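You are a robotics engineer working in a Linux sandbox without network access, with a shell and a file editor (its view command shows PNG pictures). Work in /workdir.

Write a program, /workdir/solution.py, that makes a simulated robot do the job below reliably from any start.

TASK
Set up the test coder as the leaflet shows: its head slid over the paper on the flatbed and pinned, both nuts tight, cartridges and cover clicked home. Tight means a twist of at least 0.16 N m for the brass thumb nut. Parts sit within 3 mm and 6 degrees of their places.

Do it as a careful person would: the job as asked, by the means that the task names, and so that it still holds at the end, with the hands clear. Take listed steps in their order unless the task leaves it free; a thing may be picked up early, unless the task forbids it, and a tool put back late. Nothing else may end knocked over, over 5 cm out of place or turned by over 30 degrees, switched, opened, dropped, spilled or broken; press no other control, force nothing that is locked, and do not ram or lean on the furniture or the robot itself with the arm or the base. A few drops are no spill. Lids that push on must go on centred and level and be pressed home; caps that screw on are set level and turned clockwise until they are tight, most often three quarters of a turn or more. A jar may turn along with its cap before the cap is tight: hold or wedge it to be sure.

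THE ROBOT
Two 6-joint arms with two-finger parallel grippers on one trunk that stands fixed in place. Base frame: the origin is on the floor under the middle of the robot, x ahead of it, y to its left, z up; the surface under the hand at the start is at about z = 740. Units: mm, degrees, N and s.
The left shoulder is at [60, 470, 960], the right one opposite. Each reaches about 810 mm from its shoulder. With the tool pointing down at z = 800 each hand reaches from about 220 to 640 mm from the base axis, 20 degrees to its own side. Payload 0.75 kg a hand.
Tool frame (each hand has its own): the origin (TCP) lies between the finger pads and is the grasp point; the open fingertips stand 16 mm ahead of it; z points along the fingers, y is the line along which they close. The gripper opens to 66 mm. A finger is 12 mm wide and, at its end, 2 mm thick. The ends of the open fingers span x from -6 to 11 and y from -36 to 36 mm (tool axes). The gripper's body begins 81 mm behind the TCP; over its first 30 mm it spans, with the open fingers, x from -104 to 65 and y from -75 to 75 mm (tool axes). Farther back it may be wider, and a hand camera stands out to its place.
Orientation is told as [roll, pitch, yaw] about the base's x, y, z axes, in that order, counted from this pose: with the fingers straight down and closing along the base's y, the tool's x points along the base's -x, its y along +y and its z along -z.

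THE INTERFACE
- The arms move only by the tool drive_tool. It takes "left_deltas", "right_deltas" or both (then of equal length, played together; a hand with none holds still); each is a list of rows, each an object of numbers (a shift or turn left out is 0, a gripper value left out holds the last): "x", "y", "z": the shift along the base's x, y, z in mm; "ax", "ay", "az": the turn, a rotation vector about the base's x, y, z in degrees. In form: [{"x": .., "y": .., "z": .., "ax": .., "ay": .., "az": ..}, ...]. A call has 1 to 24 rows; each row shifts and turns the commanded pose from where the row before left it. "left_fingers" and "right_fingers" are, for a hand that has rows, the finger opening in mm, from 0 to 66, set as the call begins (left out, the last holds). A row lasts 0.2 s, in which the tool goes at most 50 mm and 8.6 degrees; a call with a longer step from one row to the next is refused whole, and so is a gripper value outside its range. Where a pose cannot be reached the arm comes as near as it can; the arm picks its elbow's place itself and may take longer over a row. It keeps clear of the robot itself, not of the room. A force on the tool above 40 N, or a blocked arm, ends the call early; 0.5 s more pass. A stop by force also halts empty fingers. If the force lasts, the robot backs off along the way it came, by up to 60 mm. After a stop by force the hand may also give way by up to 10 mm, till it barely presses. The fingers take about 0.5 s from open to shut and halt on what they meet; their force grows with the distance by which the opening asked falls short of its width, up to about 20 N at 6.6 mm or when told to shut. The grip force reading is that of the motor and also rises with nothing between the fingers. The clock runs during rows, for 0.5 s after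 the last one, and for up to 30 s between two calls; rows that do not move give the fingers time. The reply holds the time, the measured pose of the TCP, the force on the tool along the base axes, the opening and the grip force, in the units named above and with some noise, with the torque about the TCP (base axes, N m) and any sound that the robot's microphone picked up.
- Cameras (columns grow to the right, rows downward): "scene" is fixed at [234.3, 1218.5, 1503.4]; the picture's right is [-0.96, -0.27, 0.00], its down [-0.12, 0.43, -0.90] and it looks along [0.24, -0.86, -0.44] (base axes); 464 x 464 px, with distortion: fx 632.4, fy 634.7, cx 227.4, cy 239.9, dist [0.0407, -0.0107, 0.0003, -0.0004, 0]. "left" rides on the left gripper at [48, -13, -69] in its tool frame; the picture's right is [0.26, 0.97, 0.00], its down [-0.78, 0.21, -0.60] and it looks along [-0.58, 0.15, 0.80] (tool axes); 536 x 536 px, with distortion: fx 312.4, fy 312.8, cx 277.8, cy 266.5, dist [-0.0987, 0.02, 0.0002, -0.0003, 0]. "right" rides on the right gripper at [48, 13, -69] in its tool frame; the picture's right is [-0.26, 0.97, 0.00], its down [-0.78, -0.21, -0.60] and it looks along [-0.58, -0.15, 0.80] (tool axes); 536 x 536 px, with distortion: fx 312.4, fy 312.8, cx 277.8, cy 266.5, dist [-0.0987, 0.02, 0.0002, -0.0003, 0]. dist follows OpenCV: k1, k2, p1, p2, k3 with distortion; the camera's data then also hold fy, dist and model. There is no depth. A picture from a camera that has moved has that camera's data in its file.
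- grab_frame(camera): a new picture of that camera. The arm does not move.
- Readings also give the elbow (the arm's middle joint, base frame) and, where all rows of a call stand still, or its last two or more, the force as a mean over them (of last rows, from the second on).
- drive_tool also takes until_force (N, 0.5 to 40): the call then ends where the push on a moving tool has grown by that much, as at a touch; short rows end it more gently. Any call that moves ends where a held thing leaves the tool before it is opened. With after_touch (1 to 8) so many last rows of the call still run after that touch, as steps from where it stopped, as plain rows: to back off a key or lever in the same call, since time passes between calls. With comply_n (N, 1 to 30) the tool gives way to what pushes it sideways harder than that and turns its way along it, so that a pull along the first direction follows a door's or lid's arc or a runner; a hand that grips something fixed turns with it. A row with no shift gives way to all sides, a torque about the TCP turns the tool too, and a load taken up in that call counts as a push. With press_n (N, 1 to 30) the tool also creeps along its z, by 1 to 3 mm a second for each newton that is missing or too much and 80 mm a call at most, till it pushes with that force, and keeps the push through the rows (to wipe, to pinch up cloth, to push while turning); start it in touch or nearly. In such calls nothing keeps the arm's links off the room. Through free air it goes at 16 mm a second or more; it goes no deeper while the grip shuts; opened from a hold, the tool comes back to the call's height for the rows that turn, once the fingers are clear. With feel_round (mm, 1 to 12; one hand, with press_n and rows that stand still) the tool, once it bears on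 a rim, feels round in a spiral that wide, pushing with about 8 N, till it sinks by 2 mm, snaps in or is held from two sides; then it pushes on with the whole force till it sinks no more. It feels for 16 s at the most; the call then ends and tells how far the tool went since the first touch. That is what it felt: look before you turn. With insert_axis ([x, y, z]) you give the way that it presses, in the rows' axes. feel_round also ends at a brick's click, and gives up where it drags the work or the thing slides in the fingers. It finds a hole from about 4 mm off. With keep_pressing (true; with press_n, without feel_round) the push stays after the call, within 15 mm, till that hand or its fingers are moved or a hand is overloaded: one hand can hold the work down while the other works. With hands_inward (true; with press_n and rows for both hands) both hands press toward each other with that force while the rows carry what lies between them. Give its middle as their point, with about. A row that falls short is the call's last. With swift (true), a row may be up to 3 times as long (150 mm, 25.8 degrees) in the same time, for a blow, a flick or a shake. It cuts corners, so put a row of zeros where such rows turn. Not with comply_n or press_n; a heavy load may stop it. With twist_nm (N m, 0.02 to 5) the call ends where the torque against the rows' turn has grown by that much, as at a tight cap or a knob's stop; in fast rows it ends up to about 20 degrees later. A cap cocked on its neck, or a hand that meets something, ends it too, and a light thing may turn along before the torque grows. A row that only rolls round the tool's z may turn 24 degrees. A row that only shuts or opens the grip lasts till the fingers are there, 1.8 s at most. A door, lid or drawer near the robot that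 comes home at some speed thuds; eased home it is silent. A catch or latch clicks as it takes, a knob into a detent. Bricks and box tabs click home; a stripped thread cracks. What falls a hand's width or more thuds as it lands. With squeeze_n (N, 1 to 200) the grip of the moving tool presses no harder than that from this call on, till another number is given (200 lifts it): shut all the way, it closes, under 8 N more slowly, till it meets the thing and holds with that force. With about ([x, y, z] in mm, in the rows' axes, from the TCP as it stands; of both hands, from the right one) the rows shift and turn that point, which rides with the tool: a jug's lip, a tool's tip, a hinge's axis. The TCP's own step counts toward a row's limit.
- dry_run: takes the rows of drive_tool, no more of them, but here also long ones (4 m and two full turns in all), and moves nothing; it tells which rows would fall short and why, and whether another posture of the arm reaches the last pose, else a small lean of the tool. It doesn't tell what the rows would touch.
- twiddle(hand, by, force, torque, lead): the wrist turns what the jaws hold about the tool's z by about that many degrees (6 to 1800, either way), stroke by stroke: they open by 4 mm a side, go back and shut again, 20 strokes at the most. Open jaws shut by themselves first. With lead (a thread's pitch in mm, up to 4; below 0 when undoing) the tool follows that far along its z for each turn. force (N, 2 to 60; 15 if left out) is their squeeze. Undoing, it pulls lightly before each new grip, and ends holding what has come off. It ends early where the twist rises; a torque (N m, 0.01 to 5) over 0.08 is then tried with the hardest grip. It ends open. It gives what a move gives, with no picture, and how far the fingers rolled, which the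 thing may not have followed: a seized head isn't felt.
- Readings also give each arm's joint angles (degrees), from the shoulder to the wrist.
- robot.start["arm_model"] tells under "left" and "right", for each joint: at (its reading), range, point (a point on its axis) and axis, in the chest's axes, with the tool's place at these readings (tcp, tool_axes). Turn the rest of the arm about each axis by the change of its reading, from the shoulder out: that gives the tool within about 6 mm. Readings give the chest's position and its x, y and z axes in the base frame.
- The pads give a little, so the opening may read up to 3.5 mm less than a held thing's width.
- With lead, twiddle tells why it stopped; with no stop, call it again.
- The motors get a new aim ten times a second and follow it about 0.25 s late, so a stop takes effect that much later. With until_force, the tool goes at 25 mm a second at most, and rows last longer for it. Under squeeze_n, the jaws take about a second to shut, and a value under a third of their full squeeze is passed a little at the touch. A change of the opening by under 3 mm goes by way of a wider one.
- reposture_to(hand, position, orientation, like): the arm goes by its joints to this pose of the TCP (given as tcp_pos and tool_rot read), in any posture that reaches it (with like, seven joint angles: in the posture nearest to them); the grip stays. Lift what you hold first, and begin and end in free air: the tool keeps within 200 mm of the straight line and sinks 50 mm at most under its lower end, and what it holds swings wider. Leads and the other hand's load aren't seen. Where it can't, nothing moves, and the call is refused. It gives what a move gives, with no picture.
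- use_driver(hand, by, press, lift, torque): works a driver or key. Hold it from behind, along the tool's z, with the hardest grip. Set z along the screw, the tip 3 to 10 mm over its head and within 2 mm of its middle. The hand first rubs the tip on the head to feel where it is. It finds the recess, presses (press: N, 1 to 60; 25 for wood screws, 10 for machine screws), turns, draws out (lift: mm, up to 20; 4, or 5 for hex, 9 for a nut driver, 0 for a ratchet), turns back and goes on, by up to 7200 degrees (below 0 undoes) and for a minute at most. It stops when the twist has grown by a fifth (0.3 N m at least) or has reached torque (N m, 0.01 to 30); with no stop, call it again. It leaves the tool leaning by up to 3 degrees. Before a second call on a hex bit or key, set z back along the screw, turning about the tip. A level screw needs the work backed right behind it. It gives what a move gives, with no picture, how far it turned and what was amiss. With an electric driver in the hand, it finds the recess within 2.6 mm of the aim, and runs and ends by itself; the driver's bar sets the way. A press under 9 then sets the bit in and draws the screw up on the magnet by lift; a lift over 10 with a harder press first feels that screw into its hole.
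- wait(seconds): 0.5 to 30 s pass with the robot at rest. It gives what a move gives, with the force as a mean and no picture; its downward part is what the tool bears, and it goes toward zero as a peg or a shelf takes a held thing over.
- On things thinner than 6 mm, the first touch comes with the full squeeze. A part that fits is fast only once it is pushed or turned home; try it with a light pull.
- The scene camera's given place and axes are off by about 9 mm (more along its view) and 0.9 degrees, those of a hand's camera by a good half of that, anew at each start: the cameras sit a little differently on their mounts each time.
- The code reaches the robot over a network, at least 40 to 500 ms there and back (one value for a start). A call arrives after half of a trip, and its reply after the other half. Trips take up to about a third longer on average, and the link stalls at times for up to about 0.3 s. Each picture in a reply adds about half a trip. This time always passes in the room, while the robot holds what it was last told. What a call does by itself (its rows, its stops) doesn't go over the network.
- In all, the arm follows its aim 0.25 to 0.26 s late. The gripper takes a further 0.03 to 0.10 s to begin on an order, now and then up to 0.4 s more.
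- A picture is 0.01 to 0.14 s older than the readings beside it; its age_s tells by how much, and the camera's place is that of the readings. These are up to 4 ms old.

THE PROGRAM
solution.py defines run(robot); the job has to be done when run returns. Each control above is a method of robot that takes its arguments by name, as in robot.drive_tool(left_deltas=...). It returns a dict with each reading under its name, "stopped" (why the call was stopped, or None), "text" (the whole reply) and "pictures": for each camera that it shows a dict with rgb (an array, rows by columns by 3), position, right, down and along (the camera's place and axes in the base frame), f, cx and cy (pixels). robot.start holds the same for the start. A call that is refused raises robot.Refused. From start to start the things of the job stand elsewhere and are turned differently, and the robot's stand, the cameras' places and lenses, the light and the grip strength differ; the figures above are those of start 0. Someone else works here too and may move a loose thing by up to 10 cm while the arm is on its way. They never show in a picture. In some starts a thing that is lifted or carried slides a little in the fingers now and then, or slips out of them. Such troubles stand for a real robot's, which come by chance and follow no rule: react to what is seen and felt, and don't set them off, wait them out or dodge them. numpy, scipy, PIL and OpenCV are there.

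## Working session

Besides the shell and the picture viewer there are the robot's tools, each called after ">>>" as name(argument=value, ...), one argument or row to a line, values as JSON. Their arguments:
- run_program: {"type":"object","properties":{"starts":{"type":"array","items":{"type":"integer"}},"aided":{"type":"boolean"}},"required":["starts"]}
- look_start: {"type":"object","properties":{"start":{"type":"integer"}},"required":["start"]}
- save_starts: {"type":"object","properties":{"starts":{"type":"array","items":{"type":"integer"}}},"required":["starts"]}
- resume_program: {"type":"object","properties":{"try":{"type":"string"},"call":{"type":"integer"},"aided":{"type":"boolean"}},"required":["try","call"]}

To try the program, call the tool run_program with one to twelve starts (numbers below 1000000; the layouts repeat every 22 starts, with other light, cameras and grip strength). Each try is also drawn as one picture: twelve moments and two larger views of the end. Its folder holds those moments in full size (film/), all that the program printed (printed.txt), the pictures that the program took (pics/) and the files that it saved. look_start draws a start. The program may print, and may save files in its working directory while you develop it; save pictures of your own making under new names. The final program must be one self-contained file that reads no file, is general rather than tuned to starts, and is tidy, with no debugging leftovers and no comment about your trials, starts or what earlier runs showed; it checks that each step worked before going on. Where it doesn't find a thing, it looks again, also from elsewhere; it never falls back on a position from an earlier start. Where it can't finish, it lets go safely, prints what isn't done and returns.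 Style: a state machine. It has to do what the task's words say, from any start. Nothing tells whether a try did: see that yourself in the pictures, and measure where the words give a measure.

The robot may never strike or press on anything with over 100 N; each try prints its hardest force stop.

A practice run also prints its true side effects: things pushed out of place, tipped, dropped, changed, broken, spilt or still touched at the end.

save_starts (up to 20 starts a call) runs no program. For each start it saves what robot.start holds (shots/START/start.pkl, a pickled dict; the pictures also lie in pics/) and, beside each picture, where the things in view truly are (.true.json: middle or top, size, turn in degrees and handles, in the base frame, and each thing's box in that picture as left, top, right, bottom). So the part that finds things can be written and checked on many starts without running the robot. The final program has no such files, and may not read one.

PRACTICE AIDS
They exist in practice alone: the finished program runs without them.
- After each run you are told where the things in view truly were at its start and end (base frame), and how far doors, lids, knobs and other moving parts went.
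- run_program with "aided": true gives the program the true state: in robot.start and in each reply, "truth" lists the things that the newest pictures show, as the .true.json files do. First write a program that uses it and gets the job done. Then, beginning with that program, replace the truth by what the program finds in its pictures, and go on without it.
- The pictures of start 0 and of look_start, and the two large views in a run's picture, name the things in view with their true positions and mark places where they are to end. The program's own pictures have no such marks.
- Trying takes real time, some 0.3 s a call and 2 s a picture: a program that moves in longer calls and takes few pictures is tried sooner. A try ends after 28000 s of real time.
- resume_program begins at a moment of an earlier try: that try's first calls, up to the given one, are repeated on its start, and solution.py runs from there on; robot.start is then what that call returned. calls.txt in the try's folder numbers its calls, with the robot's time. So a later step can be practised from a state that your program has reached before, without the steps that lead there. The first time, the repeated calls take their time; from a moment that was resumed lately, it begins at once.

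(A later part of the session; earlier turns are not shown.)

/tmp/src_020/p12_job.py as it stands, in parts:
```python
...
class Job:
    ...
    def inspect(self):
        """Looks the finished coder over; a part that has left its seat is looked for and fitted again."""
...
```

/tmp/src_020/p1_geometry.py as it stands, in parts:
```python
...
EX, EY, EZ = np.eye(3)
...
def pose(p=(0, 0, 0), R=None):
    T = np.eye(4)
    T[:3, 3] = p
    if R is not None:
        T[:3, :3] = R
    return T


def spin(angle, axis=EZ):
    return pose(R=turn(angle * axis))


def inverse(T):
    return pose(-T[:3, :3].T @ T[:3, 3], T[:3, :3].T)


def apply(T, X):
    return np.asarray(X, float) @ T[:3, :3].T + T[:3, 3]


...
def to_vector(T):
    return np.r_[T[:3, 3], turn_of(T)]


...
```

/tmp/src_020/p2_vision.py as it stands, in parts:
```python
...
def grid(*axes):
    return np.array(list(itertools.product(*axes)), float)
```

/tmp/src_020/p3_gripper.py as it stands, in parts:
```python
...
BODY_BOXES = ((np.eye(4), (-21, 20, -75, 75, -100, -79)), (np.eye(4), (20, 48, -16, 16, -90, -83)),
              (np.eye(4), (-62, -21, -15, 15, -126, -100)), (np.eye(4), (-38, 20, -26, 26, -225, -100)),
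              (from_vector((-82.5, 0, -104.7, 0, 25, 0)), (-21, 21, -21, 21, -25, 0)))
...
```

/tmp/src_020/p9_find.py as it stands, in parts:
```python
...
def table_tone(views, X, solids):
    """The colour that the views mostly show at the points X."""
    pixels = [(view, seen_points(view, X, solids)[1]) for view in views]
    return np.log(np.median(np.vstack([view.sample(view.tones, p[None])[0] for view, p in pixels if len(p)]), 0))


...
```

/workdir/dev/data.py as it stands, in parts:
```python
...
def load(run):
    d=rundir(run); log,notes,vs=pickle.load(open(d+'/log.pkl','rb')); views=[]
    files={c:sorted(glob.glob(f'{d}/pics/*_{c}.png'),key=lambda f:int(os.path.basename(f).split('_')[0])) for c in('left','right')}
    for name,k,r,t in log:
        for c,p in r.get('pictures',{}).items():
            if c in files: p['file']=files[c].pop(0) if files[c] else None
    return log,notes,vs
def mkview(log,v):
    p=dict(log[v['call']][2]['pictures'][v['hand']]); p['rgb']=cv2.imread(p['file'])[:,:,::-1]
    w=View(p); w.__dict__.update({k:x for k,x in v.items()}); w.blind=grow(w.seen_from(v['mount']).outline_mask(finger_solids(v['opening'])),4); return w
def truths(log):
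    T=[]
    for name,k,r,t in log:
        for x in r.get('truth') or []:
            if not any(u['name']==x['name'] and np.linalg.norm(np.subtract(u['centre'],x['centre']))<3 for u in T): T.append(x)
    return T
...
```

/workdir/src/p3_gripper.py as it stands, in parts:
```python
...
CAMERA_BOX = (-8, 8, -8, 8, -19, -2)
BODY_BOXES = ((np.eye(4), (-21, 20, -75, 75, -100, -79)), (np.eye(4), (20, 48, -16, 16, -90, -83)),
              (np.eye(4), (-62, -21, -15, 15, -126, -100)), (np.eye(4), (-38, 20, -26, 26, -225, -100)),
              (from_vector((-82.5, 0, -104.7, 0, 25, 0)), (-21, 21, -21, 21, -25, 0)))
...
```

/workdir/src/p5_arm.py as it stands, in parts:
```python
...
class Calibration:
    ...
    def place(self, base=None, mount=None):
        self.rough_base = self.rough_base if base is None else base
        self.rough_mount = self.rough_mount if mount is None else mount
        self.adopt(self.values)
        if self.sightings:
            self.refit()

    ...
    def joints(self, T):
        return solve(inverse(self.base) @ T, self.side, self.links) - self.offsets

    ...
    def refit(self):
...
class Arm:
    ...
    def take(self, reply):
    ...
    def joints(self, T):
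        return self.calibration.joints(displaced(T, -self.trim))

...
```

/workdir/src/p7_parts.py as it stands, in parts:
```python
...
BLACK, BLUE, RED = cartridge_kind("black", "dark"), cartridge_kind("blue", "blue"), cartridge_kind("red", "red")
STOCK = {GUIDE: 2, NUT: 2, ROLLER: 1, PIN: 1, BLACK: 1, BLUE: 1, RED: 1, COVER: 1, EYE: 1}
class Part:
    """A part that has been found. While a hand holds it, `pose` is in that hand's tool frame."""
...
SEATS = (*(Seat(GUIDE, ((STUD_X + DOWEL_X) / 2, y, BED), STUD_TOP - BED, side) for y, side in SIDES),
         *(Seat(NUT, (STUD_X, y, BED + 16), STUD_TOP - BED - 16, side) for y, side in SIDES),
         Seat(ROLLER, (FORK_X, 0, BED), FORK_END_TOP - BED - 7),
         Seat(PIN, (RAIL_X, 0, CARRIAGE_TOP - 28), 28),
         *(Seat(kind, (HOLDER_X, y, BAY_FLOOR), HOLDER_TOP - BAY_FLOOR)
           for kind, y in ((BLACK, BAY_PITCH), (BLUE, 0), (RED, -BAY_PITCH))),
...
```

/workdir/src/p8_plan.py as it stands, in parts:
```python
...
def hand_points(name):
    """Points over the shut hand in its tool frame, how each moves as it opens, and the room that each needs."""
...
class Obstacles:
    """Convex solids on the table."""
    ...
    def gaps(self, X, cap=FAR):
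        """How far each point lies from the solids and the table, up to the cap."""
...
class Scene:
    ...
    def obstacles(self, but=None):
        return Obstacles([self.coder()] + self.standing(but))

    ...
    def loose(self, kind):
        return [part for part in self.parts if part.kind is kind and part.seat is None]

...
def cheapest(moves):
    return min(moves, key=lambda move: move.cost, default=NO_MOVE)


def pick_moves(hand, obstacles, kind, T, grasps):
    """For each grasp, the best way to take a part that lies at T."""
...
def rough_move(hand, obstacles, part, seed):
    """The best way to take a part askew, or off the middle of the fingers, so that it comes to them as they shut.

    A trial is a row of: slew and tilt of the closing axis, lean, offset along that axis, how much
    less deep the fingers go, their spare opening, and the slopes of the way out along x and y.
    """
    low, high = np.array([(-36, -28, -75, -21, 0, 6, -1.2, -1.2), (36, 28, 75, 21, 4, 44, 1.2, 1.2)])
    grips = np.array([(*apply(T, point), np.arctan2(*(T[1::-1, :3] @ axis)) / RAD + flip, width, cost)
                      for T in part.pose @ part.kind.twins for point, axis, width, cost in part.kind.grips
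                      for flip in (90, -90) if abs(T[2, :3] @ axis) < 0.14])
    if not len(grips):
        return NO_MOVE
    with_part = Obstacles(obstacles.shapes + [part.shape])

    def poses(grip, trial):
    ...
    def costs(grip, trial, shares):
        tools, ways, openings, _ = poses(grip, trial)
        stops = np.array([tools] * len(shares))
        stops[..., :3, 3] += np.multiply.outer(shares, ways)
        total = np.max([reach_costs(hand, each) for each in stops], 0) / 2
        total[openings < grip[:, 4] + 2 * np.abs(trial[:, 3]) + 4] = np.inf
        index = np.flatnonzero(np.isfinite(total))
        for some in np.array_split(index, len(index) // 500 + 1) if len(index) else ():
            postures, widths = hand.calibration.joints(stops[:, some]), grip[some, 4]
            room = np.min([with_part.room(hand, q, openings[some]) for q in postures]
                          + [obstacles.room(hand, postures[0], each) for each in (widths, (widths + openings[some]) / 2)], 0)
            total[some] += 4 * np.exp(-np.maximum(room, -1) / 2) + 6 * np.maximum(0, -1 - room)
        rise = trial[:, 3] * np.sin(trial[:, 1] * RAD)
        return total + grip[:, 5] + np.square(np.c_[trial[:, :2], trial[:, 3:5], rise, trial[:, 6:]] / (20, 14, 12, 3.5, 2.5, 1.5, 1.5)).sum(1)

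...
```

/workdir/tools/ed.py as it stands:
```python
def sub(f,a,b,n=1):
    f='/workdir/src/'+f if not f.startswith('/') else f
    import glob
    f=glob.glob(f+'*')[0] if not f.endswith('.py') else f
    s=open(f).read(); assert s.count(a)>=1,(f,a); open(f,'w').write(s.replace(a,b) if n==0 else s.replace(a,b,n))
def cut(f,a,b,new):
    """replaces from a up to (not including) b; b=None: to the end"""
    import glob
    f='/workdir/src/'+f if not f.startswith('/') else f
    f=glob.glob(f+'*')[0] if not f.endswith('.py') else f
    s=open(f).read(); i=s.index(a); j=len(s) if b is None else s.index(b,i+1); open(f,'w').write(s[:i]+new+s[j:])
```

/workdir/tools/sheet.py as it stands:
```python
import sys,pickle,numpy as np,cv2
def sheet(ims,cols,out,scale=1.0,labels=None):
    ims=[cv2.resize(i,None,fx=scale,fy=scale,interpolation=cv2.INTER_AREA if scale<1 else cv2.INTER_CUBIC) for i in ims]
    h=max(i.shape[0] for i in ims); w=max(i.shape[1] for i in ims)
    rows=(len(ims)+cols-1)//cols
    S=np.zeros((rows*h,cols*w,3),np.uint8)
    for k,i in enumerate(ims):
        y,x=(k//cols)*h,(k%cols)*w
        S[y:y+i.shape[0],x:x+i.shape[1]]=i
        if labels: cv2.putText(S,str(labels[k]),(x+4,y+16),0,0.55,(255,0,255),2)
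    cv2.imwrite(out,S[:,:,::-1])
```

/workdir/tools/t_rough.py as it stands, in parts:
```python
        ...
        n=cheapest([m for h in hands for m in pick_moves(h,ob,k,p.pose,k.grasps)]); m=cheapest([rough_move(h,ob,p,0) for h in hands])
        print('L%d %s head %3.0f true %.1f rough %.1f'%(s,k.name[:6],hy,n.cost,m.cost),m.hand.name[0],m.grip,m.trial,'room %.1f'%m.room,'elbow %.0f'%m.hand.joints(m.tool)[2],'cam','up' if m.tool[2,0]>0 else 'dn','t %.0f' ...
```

```bash
cd /workdir; cat > dev/rebuild.py <<'E'
from data import *
def rebuild(run,call):
    """The job as it stood at a call: calibrations from the logged views, and the scene."""
    log,notes,vs=load(run); rb=type('r',(),dict(Refused=KeyError,start={**log[0][2]}))
    job=Job(rb); sc=job.scene; sc.is_found=True; sc.table=np.array([[-165,325],[-550,650.]])
    vs=[v for v in vs if v['call']<=call]; last=vs[-1]; sc.head_y,sc.leaflet=last['head_y'],last['leaflet']
    kinds={k.name:k for k in STOCK}
    for n,T,seated in last['parts']:
        p=Part(kinds[n],T); p.needs_turning=False
        if seated: p.seat=min((s for s in SEATS if s.kind is p.kind),key=lambda s:np.linalg.norm(s.pose[:3,3]-T[:3,3]))
        sc.parts.append(p)
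    H=[t for t in truths(log) if t['name']=='coder head'][0]['centre']; M=np.array([H[0]-74,H[1]-147,740.])
    for h in job.hands:
        mine=[v for v in vs if v['hand']==h.name and (v['share'] or 0)>0.6 and v['expected']>100][8:] or [v for v in vs if v['hand']==h.name and (v['share'] or 0)>0.6]
        c=h.calibration; c.place(pose(-M),mine[-1]['mount'])
        W=np.linalg.cholesky(np.linalg.inv(2*c.READING_NOISE)).T
        c.sightings=[(v['q'],v['pose'],W) for v in mine]
        for _ in range(3): c.refit()
        h.take(next(r for n,k,r,t in log[call::-1] if 'left_tcp_pos' in r)); h.last_view=mkview(log,mine[-1]); h.table_tone[:]=mine[-1]['table_tone']
    return job,log,vs,M
E
cat > /tmp/a.py <<'E'
import sys; sys.path.insert(0,'/workdir/dev')
from rebuild import *
job,log,vs,M=rebuild('020_start4',376); sc=job.scene; h=job.hands[0]; p=sc.loose(BLACK)[0]
print(M,to_vector(p.pose),h.calibration.values,sc.head_y)
for c in (379,380,391,392,403,404,415,416,427,428,439,440,451,452,463,464,475,476):
    h.take(log[c][2]); pts,spr,need=hand_points('left'); P=pts+h.opening*spr; X=apply(h.tool,P)
    g=sc.obstacles(p).gaps(X); g2=Obstacles([p.shape]).gaps(X); k=g.argmin(); k2=g2.argmin()
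    print(c,'F',h.force,'gap %.1f'%g[k],P[k],X[k],' part %.1f'%g2[k2],P[k2])
for seed in range(3):
    m=rough_move(h,sc.obstacles(p),p,seed); print('%.1f'%m.cost,m.grip,m.trial,m.room,h.joints(m.tool))
E
timeout 300 python3 /tmp/a.py
```

```text
[ 450. -100.  740.] [192.1 119.3   0.   -0.    0.   -7.9] [-6.8  0.9  0.1 -0.1  0.3  0.5 -0.  -0.3 -0.3  1.7 -1.1  0.5  0.9  0.2 -0.   0.1 -0.1 -0.   0.  -0.   0. ] 0.037110492821310403
379 F [-2.5  3.1 11.4] gap 8.4 [ -21.   -53.6 -100. ] [135.3 236.5 121.7]  part 23.5 [-2.  31.8 16. ]
380 F [ 6.8 -2.3 13.9] gap 8.6 [ -21.   -53.6 -100. ] [135.4 236.7 121.6]  part 23.5 [-2.  31.8 16. ]
391 F [-11.3   8.8  12.8] gap 6.6 [ -21.   -53.6 -100. ] [133.8 232.2 123.1]  part 21.3 [ -2.  -27.7  16. ]
392 F [ 2.4 -1.2 16.4] gap 6.2 [ -21.   -53.6 -100. ] [134.8 232.8 122.7]  part 22.1 [ -2.  -27.7  16. ]
403 F [-2.2  2.1 11.2] gap 8.7 [ -21.   -53.6 -100. ] [130.8 217.5 125.2]  part 15.1 [ -2.  -25.9  16. ]
404 F [ 6.  -3.4  6.5] gap 7.5 [ -21.   -53.6 -100. ] [132.1 216.4 124. ]  part 13.9 [ -2.  -25.9  16. ]
415 F [-13.3  10.7   9.4] gap 7.8 [-21.  -32.1 -79. ] [135.9 209.  115.5]  part 17.0 [-2.  25.8 16. ]
416 F [-10.8   8.    9.6] gap 9.2 [ -21.   -53.6 -100. ] [135.7 237.3 121. ]  part 17.4 [-2.  25.8 16. ]
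427 F [-6.4  5.6 11.3] gap 8.4 [ -21.   -53.6 -100. ] [135.9 236.5 121.4]  part 21.3 [-2.  31.9 16. ]
428 F [-7.8  9.3 14.5] gap 8.3 [ -21.   -53.6 -100. ] [136.9 236.4 121.3]  part 21.1 [-2.  31.9 16. ]
439 F [-10.1   6.9  13.7] gap 7.0 [-21.  -53.6 -79. ] [135.7 220.4 109.5]  part 22.6 [-2.  28.7 16. ]
440 F [-1.5  1.5 13.2] gap 8.1 [ -21.   -53.6 -100. ] [130.3 230.8 124.6]  part 22.5 [-2.  28.7 16. ]
451 F [-6.3  6.2 15.4] gap 7.0 [ -21.   -53.6 -100. ] [130.9 235.1 123.1]  part 21.8 [-2.  27.7 16. ]
452 F [-9.1  8.2 14.3] gap 6.1 [ -21.   -53.6 -100. ] [134.4 234.2 122.4]  part 22.5 [-2.  27.7 16. ]
463 F [ 0.   1.6 15.9] gap 8.6 [ -21.   -53.6 -100. ] [130.1 230.2 125.1]  part 20.5 [ -2.  -26.4  16. ]
464 F [-5.7  4.4 14.9] gap 7.9 [ -21.   -53.6 -100. ] [131.8 230.2 124.4]  part 20.9 [ -2.  -26.4  16. ]
475 F [-4.6  2.5 11.1] gap 8.6 [ -21.   -53.6 -100. ] [131.  228.4 125.1]  part 20.5 [ -2.  -30.9  16. ]
476 F [-5.6  3.6 12.2] gap 8.3 [ -21.   -53.6 -100. ] [132.4 228.4 124.8]  part 20.3 [ -2.  -30.9  16. ]
34.0 [ 0.  0. 54.] [-5.1 25.2 37.   1.2  3.4 33.4 -0.1 -0.1] -3.961904624677061 [  37.2   68.4   35.     5.3   34.6 -152.7]
26.5 [-12.   0.  53.] [ -2.1  28.   28.1 -11.2   3.4  36.3  -0.    0.3] -1.695567005046172 [  34.8   68.1   33.5   13.9   43.4 -157.2]
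26.2 [-12.   0.  53.] [ -2.8  27.4  28.7 -12.5   3.2  30.1  -0.2  -0. ] -1.5538885232266182 [  34.9   67.7   34.2   13.4   42.8 -157.8]
```

```bash
cd /workdir; cat > /tmp/a.py <<'E'
import sys; sys.path.insert(0,'/workdir/dev')
from rebuild import *
job,log,vs,M=rebuild('020_start4',376); sc=job.scene; h=job.hands[0]; p=sc.loose(BLACK)[0]
ob=sc.obstacles(p)
for c in (380,392,404,416,428,440,452,464,476):
    h.take(log[c][2]); out=[]
    for frame,box in BODY_BOXES:
        P=apply(frame,grid(*(np.linspace(a,b,int((b-a)/3)+2) for a,b in np.reshape(box,(3,2))))); g=ob.gaps(apply(h.tool,P),80); out.append('%.0f %s'%(g.min(),P[g.argmin()].round()))
    post=apply(inverse(h.tool),np.array([(128.7,228.1,116.5),(100.4,228.1,116.5),(128.7,216.8,116.5),(100.4,216.8,116.5)]))
    print(c,out[0],'|',out[2],'|',out[3],'|',out[4],'post',post.round().tolist())
E
timeout 300 python3 /tmp/a.py; ls runs/020_start4/film | head -20
```

```text
380 7 [-21. -43. -95.] | 12 [ -59.  -15. -100.] | 10 [ -38.  -26. -100.] | 15 [ -63.  -21. -114.] post [[-30.0, -47.0, -95.0], [-55.0, -42.0, -107.0], [-30.0, -38.0, -89.0], [-55.0, -32.0, -101.0]]
392 6 [ -21.  -54. -100.] | 13 [ -59.  -15. -100.] | 11 [ -38.  -26. -100.] | 16 [ -63.  -21. -114.] post [[-29.0, -51.0, -95.0], [-55.0, -45.0, -107.0], [-30.0, -42.0, -90.0], [-55.0, -36.0, -101.0]]
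404 5 [ -21.  -60. -100.] | 8 [ -53.  -15. -100.] | 12 [ -38.  -26. -100.] | 22 [ -63.  -21. -114.] post [[-28.0, -66.0, -102.0], [-50.0, -58.0, -118.0], [-28.0, -56.0, -97.0], [-50.0, -48.0, -113.0]]
416 6 [-21. -46. -97.] | 11 [ -59.  -15. -100.] | 9 [ -38.  -26. -100.] | 15 [ -63.  -21. -114.] post [[-30.0, -46.0, -95.0], [-55.0, -40.0, -106.0], [-30.0, -36.0, -89.0], [-55.0, -30.0, -101.0]]
428 7 [ -21.  -49. -100.] | 10 [ -59.  -15. -100.] | 9 [ -38.  -26. -100.] | 14 [ -63.  -21. -114.] post [[-31.0, -47.0, -96.0], [-56.0, -41.0, -107.0], [-31.0, -37.0, -90.0], [-56.0, -31.0, -102.0]]
440 4 [-21. -54. -95.] | 15 [ -56.  -15. -100.] | 13 [ -38.  -26. -100.] | 20 [ -63.  -21. -114.] post [[-26.0, -55.0, -93.0], [-51.0, -49.0, -105.0], [-27.0, -45.0, -88.0], [-52.0, -39.0, -100.0]]
452 6 [-21. -46. -95.] | 13 [ -62.  -15. -109.] | 12 [ -38.  -26. -100.] | 16 [ -63.  -21. -114.] post [[-29.0, -50.0, -95.0], [-54.0, -45.0, -106.0], [-30.0, -40.0, -89.0], [-55.0, -35.0, -100.0]]
464 5 [-21. -57. -97.] | 15 [ -59.  -15. -100.] | 13 [ -38.  -26. -100.] | 18 [ -63.  -21. -114.] post [[-27.0, -55.0, -94.0], [-53.0, -50.0, -106.0], [-28.0, -45.0, -89.0], [-54.0, -41.0, -101.0]]
476 5 [-21. -51. -95.] | 15 [ -56.  -15. -100.] | 12 [ -38.  -26. -100.] | 19 [ -63.  -21. -114.] post [[-28.0, -56.0, -95.0], [-53.0, -49.0, -107.0], [-28.0, -46.0, -89.0], [-53.0, -39.0, -101.0]]
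00_0s.png
01_33s.png
02_104s.png
03_135s.png
04_192s.png
05_242s.png
06_341s.png
07_428s.png
08_588s.png
09_738s.png
10_961s.png
11_1012s.png
```

```bash
cd /workdir; PYTHONPATH=tools python3 - <<'E'
from ed import *
sub('p3_','(-21, 20, -75, 75, -100, -79)','(-26, 20, -75, 75, -100, -79)')
sub('p3_','(-62, -21, -15, 15, -126, -100)','(-62, -26, -15, 15, -126, -100)')
E
cat > /tmp/a.py <<'E'
import sys; sys.path.insert(0,'/workdir/dev')
from rebuild import *
job,log,vs,M=rebuild('020_start4',376); sc=job.scene; h=job.hands[0]; p=sc.loose(BLACK)[0]
print([(x.kind.name,x.middle) for x in sc.parts if x.seat is None],to_vector(sc.leaflet))
ob=sc.obstacles(p); T0=p.pose
for head in (-8,-38):
  print('heading',head)
  for dx in (90,60,40,20,0,-20):
    row=[]
    for dy in (200,160,120,80,40,0,-40,-80,-120):
        T=pose(T0[:3,3]+(dx,dy,0))@spin(head)
        row.append(cheapest([m for hh in job.hands for m in pick_moves(hh,ob,BLACK,T,BLACK.grasps)]).cost)
    print(dx,np.array(row),flush=True)
E
timeout 500 python3 /tmp/a.py; python3 - <<'E'
import cv2
im=cv2.imread('/workdir/runs/020_start4/film/09_738s.png'); print(im.shape); cv2.imwrite('/workdir/view/a.png',im)
E
```

```text
[('photo eye', array([ 245.4, -338. ,   24.5])), ('red cartridge', array([ 48. , 428.4,  30.3])), ('blue cartridge', array([-71.9, 346.3,  30. ])), ('cover', array([ 92.8, 301.7,  25.2])), ('black cartridge', array([192.1, 119.3,  30. ]))] [289. 312.   0.   0.   0.  -6.]
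heading -8
90 [2.5 4.1 9.4 inf inf inf inf inf inf]
60 [1.6 2.  4.  inf inf inf inf inf inf]
40 [1.  1.7 6.2 inf inf inf inf inf inf]
20 [0.7 1.1 3.4 inf inf inf inf inf inf]
0 [0.6 1.6 inf inf inf inf inf inf inf]
-20 [0.3 0.8 inf inf inf inf inf inf inf]
heading -38
90 [2.6 4.2 7.4 inf inf inf inf inf inf]
60 [1.6 1.8 3.1 6.9 inf inf inf inf inf]
40 [1.  1.5 3.7 inf inf inf inf inf inf]
20 [0.7 1.1 3.8 5.5 inf inf inf inf inf]
0 [0.6 0.7 3.9 inf inf inf inf inf inf]
-20 [0.4 0.7 inf inf inf inf inf inf inf]
(400, 640, 3)
```

View /workdir/view/a.png

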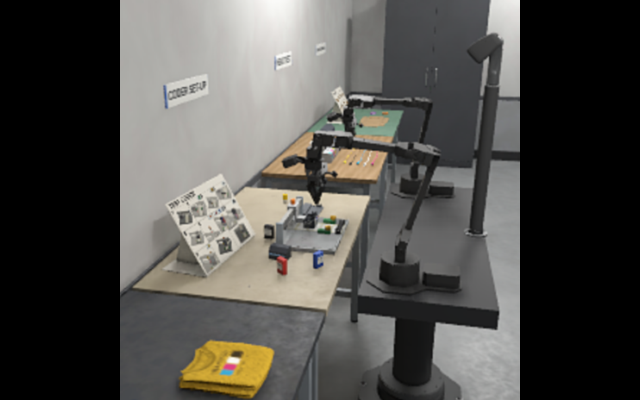

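```bash
cd /workdir; grep -n "BODY_BOXES =" -A2 src/p3_gripper.py | cut -c1-130; cat > /tmp/a.py <<'E'
import sys; sys.path.insert(0,'/workdir/dev')
from rebuild import *
import p8_plan, inspect
src=inspect.getsource(p8_plan.rough_move).replace('(-36, -28, -75, -21, 0, 6, -1.2, -1.2), (36, 28, 75, 21, 4, 44, 1.2, 1.2)','(-45, -55, -75, -21, 0, 6, -1.5, -1.5), (45, 55, 75, 21, 4, 46, 1.5, 1.5)').replace('(20, 14, 12, 3.5, 2.5, 1.5, 1.5)','(30, 30, 15, 3.5, 8, 1.5, 1.5)')
exec(src,p8_plan.__dict__)
job,log,vs,M=rebuild('020_start4',376); sc=job.scene; p=sc.loose(BLACK)[0]
BLACK.grips.append(((0,0,38),EY,20,0))
for hy in (0,145):
  sc.head_y=hy
  for h in job.hands:
    for seed in range(3 if h.name=='left' else 1):
        m=p8_plan.rough_move(h,sc.obstacles(p),p,seed)
        if m.cost<np.inf: print(hy,h.name,'%.1f'%m.cost,m.grip,m.trial,'room %.1f'%m.room,h.joints(m.tool),flush=True)
E
timeout 500 python3 /tmp/a.py
```

```text
17:BODY_BOXES = ((np.eye(4), (-26, 20, -75, 75, -100, -79)), (np.eye(4), (20, 48, -16, 16, -90, -83)),
18-              (np.eye(4), (-62, -26, -15, 15, -126, -100)), (np.eye(4), (-38, 20, -26, 26, -225, -100)),
19-              (from_vector((-82.5, 0, -104.7, 0, 25, 0)), (-21, 21, -21, 21, -25, 0)))
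0 left 37.8 [ 0.  0. 54.] [  2.5  29.3  31.3 -13.2   1.4  32.3  -0.1   0. ] room -5.2 [  35.6   68.    35.1    8.3   37.2 -148.4]
0 left 30.9 [-12.   0.  53.] [ -7.9  26.   30.8 -11.4   4.   38.9  -0.1   0.1] room -3.7 [  34.5   67.9   34.1   15.3   42.7 -164.1]
0 left 29.8 [ 0.  0. 54.] [ -2.6  19.3  37.3 -18.7   2.   43.3   0.1   0.2] room -3.9 [  37.5   67.1   36.7   -5.5   36.4 -145.3]
0 right 61.9 [-12.   0.  53.] [-22.6 -46.8  29.2  10.9   3.2  32.3  -1.4   0.1] room -7.5 [ 45.7  66.9  43.2 -45.5  26.5 -56.4]
145 left 37.2 [-12.   0.  53.] [ -5.3  23.2  31.  -17.8   0.3  44.8   0.2   0.2] room -4.8 [  35.4   67.9   33.9    8.7   42.7 -158. ]
145 left 40.3 [-12.   0.  53.] [ -9.2  24.   33.2 -13.6   3.9  39.7   0.   -0.1] room -5.3 [  35.    66.2   37.9   13.2   39.1 -164.6]
145 left 36.5 [ 0.  0. 54.] [  4.3  27.2  31.1 -18.2   1.5  43.3   0.    0.8] room -4.8 [  36.1   67.7   35.1    3.5   38.5 -143.8]
145 right 64.1 [-12.   0.  53.] [-38.4  55.  -23.  -14.6   0.   43.7  -1.1   0.7] room -4.3 [ 47.5  67.6  44.7 -63.5  29.3 153.9]
```

```bash
cd /workdir; wc -l src/*.py; ls tools dev; ls runs | tail -20
```

```text
   263 src/p10_hand.py
   270 src/p11_handling.py
   313 src/p12_job.py
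   211 src/p1_geometry.py
   201 src/p2_vision.py
    64 src/p3_gripper.py
    71 src/p4_things.py
   309 src/p5_arm.py
    89 src/p6_sight.py
   159 src/p7_parts.py
   362 src/p8_plan.py
   213 src/p9_find.py
  2525 total
dev:
P2.pkl
P3.pkl
armlog.py
base0.py
cal1.pkl
cal2.pkl
data.py
found.pkl
inhand.pkl
kin0.py
lay.py
logs.py
old_collect.py
partmodels.py
pfit.py
pmodel.py
pmodel2.py
rebuild.py
rec.py
recorder.py
startviews.pkl
v6.pkl
x_body.py
x_enter.py
x_hand.py
x_nut.py
x_servo.py
x_survey.py

tools:
ba.py
ba2.py
build.py
cal1.py
cal2.py
cal3.py
cal4.py
cal5.py
cal6.py
ed.py
fake.py
fing.py
fing2.py
layouts.py
sheet.py
t1.py
t_arm.py
t_arm2.py
t_arm3.py
t_bear.py
t_calls.py
t_cmd.py
t_col.py
t_crops.py
t_dims.py
t_drift.py
t_drift2.py
t_exh.py
t_exh2.py
t_exh3.py
t_find.py
t_hand.py
t_hand2.py
t_hard.py
t_held.py
t_inhand.py
t_inhand2.py
t_inhand3.py
t_inhand4.py
t_joints.py
t_leaf.py
t_look.py
t_parts.py
t_plan.py
t_play.py
t_reach.py
t_rough.py
t_seated.py
t_seats.py
t_target.py
t_truth.py
tri.py
v6.py
zoom.py
019_start1
019_start11
019_start12
019_start17
019_start8
019_start9
020_start0
020_start13
020_start14
020_start15
020_start16
020_start17
020_start18
020_start2
020_start3
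020_start4
020_start6
020_start7
021_start14
022_start0
```

```bash
cd /workdir; cat src/p11_*.py
```

```text
from p10_hand import *  # local
# ---------------------------------------------------------------------------------------------
# Taking, setting down and fitting parts.
# ---------------------------------------------------------------------------------------------


SLANT, SLANT_REACH = 4.5, 2.3
STROKE, NUT_TWIST = 300.0, 0.23
DIAGONALS = unit([(0.8, 1, 0), (-0.8, -1, 0), (-0.8, 1, 0), (0.8, -1, 0)])
SPIRAL = np.array([turn(52 * k * EZ)[:, 0] * (0.6 + 0.16 * k) * (k < 17) for k in range(1, 18)])


class Missing(Trouble):
    """A part is not where it was thought to be."""

    def __init__(self, part, place):
        super().__init__("the " + part.kind.name + " is not where it was")
        self.part, self.place = part, place


class Handler(Hand):
    def __init__(self, robot, name, scene):
        super().__init__(robot, name, scene)
        self.width = 0.0

    def grasp(self):
        return Grasp(inverse(self.part.pose), self.width, is_rough=self.grip.is_rough)

    def send(self, *rows, **options):
        """Plays the rows, and then makes sure that a held part is still between the fingers."""
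        is_played = super().send(*rows, **options)
        if self.part is not None and self.opening < max(self.width - 7, self.width / 3):
            part, self.part = self.part, None
            raise Missing(part, apply(self.tool, part.middle))
        return is_played

    def room_at(self, tool, opening, part):
        q = self.joints(tool)
        return self.scene.obstacles(part).room(self, q[None], opening)[0] if np.isfinite(q).all() else -np.inf

    def line_up(self, part, move):
        """Goes over a part and looks at it. Gives the corrected grasp pose, or None if the move no longer fits."""
        before = part.pose
        self.travel(self.joints(shifted(move.tool, move.way)), move.opening)
        if not self.sees(self.look(), part):
            raise Missing(part, part.middle)
        goal = part.pose @ inverse(before) @ move.tool
        needed = min(0.5, self.room_at(move.tool, move.opening, part) - 0.7)
        is_near = np.linalg.norm(apply(goal, PINCH) - apply(move.tool, PINCH)) < 7 and angle_between(goal[:3, 1], move.tool[:3, 1]) < 12
        return goal if is_near and self.room_at(goal, move.opening, part) > needed else None

    def pick(self, part, move, goal):
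        """Comes down round a part, shuts the fingers on it and lifts it."""
        is_tight = min(self.room_at(goal, move.opening, part), (move.opening - move.grasp.width) / 4) < 2.6
        self.glide(shifted(goal, 0.3 * move.way))
        self.glide(shifted(goal, (0.17 if is_tight else 0.1) * move.way), 5.0)
        if is_tight:
            self.glide(shifted(goal, 0.07 * move.way), 2.0)
        self.glide(goal, 3.0, free=False)
        say('  pick miss3', self.miss(goal), 'tight' * bool(is_tight), self.force)  # dev
        if self.miss(goal)[2] > 1.0:
            self.glide(goal, 2.0, free=False)
            say('  pick miss4', self.miss(goal), self.force)  # dev
        off = (inverse(goal) @ self.tool @ np.r_[PINCH, 1])[:3] - PINCH
        self.set_fingers(0)
        width = move.grasp.width
        say('  shut', round(self.opening, 1), 'of', width)  # dev
        if not width - 6 < self.opening < width + (12 if move.grasp.is_rough else 4):
            self.set_fingers(move.opening)
            self.leave(move.way)
            raise Trouble("the " + part.kind.name + " did not come between the fingers")
        self.part, self.grip, self.width, self.held_share, part.holder = part, move.grasp, width, 0.0, self
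        part.pose = shifted(inverse(move.grasp.pose), -off * (1, 0, 1))
        if not move.grasp.is_rough:
            self.fit_held(self.snap())
        if move.grasp.is_rough or part.is_lodged:
            self.leave(HOVER * EZ if part.is_lodged else move.way)
        else:
            self.withdraw()
        part.is_lodged = False
        self.look()

    def over(self, place, height):
        """The tool pose that holds the part this far above a place."""
        return raised(place, height) @ inverse(self.part.pose)

    def offset(self, place):
        """Where the held part's foot is, from a place."""
        return (self.tool @ self.part.pose)[:3, 3] - place[:3, 3]

    def let_go(self, T):
        part, self.part = self.part, None
        part.pose, part.holder = T, None
        self.set_fingers(max(self.opening, self.width) + LET_GO)

    def set_down(self, move):
        self.travel(self.joints(self.over(move.place, 30)))
        self.look()
        self.glide(self.over(move.place, 6))
        self.glide(self.over(move.place, -1), 2.5, free=False)
        say('  set down', self.offset(move.place))  # dev
        self.let_go(shifted(move.place, self.offset(move.place) * (1, 1, 0)))
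        self.withdraw()

    def height(self, place):
        return self.offset(place)[2]

    def bear_down(self, depth, force, sideways=np.zeros((1, 3))):
        """Lowers the held part, then keeps that force on it while it goes along the sideways shifts."""
        down = np.outer((0.4, 0.8, 1, 1), depth * -EZ if np.isscalar(depth) else depth)
        forces = force * np.r_[0, 0, 0.5, np.ones(1 + len(sideways))]
        self.rub(self.part.pose[:3, 3], np.vstack([down, down[-1] + sideways]), forces)

    def come_down(self, place, lead):
        """Brings the held part to just above where it would touch, with a last look on the way."""
        self.glide(self.over(place, lead + 10), 5.0)
        self.look()
        self.glide(self.over(place, lead + 5.5), 4.0)
        self.glide(self.over(place, lead + 3), 3.0)

    def enter(self, place, lead, way=None):
        """Feels for the opening with the held part and tells whether its foot went in.

        It goes round in a spiral, or it leans one way and slides that way until its lower edge catches.
        """
        start = place if way is None else displaced(place, np.r_[-SLANT_REACH * way, SLANT * np.cross(EZ, way)])
        self.come_down(start, lead)
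        miss = self.offset(start) - lead * EZ  # dev
        self.bear_down((lead - 0.7) * EZ - self.offset(start), 3.0,
                       SPIRAL if way is None else np.outer(np.linspace(0.8, 2 * SLANT_REACH + 1.5, 7), way))
        say('  TRY', self.part.kind.name, way, 'miss', miss, 'slid', self.offset(place) - lead * EZ, self.force[2])  # dev
        for _ in range(3):
            if self.is_blocked or self.height(place) < lead - 4.5:
                break
            self.bear_down(self.offset(place) * (-0.5, -0.5, 0) - 2.5 * EZ, 2.5)
            say('    pushed', self.offset(place) - lead * EZ, self.force[2])  # dev
        return self.height(place) < lead - (4.5 if self.is_blocked else 3.0)

    def lift_off(self, place, height):
        self.glide(raised(self.tool, height - self.height(place)), 5.0, free=False)

    def press_home(self, place, clicks):
        """Presses the entered part down to its place and tells whether it got there."""
        if self.height(place) > 7:
            self.glide(self.over(place, 3), 3.0, free=False)
        for attempt, force in enumerate((6, 10, 14, 18, 22) if clicks else (4, 5, 7, 9, 12)):
            is_high = self.height(place) > (5 if clicks or attempt == 0 else 0)
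            self.bear_down(np.clip(self.height(place) + 0.5, 0, 4), force, SPIRAL if is_high else np.zeros((1, 3)))
            say('  PRESS', force, self.offset(place), self.force[2], self.has_clicked)  # dev
            if self.has_clicked if clicks else self.height(place) < 1.2 and self.is_blocked:
                return True
        return False

    def fit(self, seat, place):
        """Puts the held part into its seat and lets go of it; a nut is only started on its thread."""
        self.travel(self.joints(self.over(place, seat.lead + 15)))
        self.look()
        self.has_clicked = False
        for way in (None, *DIAGONALS[:2], None, *DIAGONALS[2:], None):
            if (self.start_thread(place, seat.lead) if seat.kind is NUT
                    else self.enter(place, seat.lead, way) and self.press_home(place, seat.clicks)):
                self.part.seat = seat
                self.ease()
                self.let_go(place)
                return
            self.lift_off(place, seat.lead + 15)
        raise Trouble("the " + seat.name + " does not go in")

    def unwind(self):
        """Rolls the wrist back to where a stroke begins."""
        self.roll(-STROKE / 2 - self.side * self.q[5])

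    def start_thread(self, place, lead):
        """Sets the nut on its stud, turns it and tells whether the thread holds against a light pull."""
        self.unwind()
        place = place @ spin(turn_of(inverse(place) @ self.tool @ self.part.pose)[2])
        self.come_down(place, lead)
        self.bear_down((lead - 0.7) * EZ - self.offset(place), 3.0, 0.7 * SPIRAL)
        say('  NUT on', self.offset(place), self.force)  # dev
        self.roll(STROKE)
        height = self.height(place)
        say('  NUT turned', self.offset(place), self.force)  # dev
        self.glide(raised(self.tool, 6), 2.0, free=False)
        say('  NUT pulled', self.offset(place), self.force)  # dev
        return self.height(place) < height + 3

    def come_round(self, place, height):
        """Brings the open fingers round a nut with the wrist rolled back, their tips this high over its foot."""
        def goal(above):
            upright = turn_onto(self.tool[:3, 2], -EZ) @ self.tool[:3, :3]
            return pose(place[:3, 3] + (TIP[2] + height + above) * EZ, upright)

        self.set_fingers(self.width + 16)
        self.glide(goal(12), 5.0, rest=0)
        self.unwind()
        self.look()
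        self.glide(goal(4), 4.0)
        self.glide(goal(0), 3.0)
        say('  regrip', self.miss(goal(0), PINCH * EZ), self.force)  # dev
        if not self.settle(goal(0), 1.3, PINCH * EZ):
            raise Trouble("the hand does not come round the nut")

    def tighten(self, place):
        """Turns a started nut, stroke by stroke, until it has twice held against the twist."""
        turned, stops = STROKE, 0
        for _ in range(16):
            self.come_round(place, max(7.5, 12 - turned / 360))
            before, is_near = self.q[5], stops > 0 or turned > 1400
            self.roll(*((170, 9.0) if is_near else (STROKE, ROW_ROLL)), fingers=0, twist_nm=NUT_TWIST)
            stroke = abs(self.q[5] - before)
            say('  STROKE', round(stroke), round(turned), apply(self.tool, TIP[2] * EZ) - place[:3, 3], self.force, 'twist %.2f' % self.twist, round(self.opening, 1), str(self.reply['stopped'])[:60], nut_truth(self))  # dev
            if abs(self.opening - self.width) > 6:
                raise Trouble("the nut is not between the fingers")
            stops = stops + 1 if "torque" in str(self.reply["stopped"]) else 0
            turned += stroke
            if stops > 1 and stroke < 70:
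                nut_probe(self)  # dev
                self.set_fingers(self.width + 16)
                self.withdraw()
                return
        raise Trouble("the nut does not come tight")

    def check_seated(self, part):
        """Looks whether a part that was let go lies home; if it is stuck higher, it counts as loose again."""
        seat, views = part.seat, []
        for _ in range(2):
            self.withdraw()
            views.append(self.look())
            fit, excess = fit_seated(views, seat, part.pose, self.scene.coder().solids + self.screens(part))
            say('  SEATED %.2f %.0f excess %.1f' % (fit.share, fit.expected, excess))  # dev
            if fit.share > 0.55 and excess < 2.3:
                return
        if fit.share < 0.35 and fit.expected > 40:
            raise Missing(part, part.middle)
        if excess > 2.3:
            part.pose, part.seat, part.is_lodged = fit.pose, None, True
            raise Trouble("the " + seat.name + " is not home")

    def measure_head(self, view):
        """Finds how far along its rail the head stands."""
        scene = self.scene
        fit = fit_shape([view], scene.head, pose((0, scene.head_y, 0)), (0.3, 10, 0.3, 0.1, 0.1, 0.1), (16, 10, 6, 4, 3, 2),
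                        pose((HOLDER_X, scene.head_y, HOLDER_TOP)), scene.frame.solids + self.screens())
        say('   head %.2f %.0f' % (fit.share, fit.expected), to_vector(fit.pose))  # dev
        if fit.share > 0.5 and fit.expected > 30:
            scene.head_y = fit.pose[1, 3]
        return fit.share > 0.5 and fit.expected > 30

    def slide_head(self, move, target):
        """Grips the head and slides it along its rail."""
        scene, start = self.scene, self.scene.head_y
        self.travel(self.joints(shifted(move.tool, move.way)), move.opening)
        self.measure_head(self.look())
        goal = shifted(move.tool, (scene.head_y - start) * EY)
        self.glide(shifted(goal, 0.2 * move.way))
        self.glide(goal, 4.0, free=False)
        self.set_fingers(0)
        say('  shut', round(self.opening, 1), 'of', move.grasp.width, self.miss(goal))  # dev
        gripped_at, lead = self.tool[1, 3] - scene.head_y, 0.0
        for _ in range(6):
            way = target - scene.head_y
            if abs(way) < 0.5:
                break
            self.glide(shifted(goal, (target - start + lead * np.sign(way)) * EY), 8.0 if abs(way) > 8 else 1.0, free=False)
            scene.head_y = self.tool[1, 3] - gripped_at
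            lead += (target - scene.head_y) * np.sign(way)
            say('  slid', round(scene.head_y, 2), 'lead', round(lead, 1), self.force, self.reply.get('sound'), self.reply['stopped'])  # dev
        self.set_fingers(move.opening)
        self.withdraw()
        self.measure_head(self.look(with_head=False))
```

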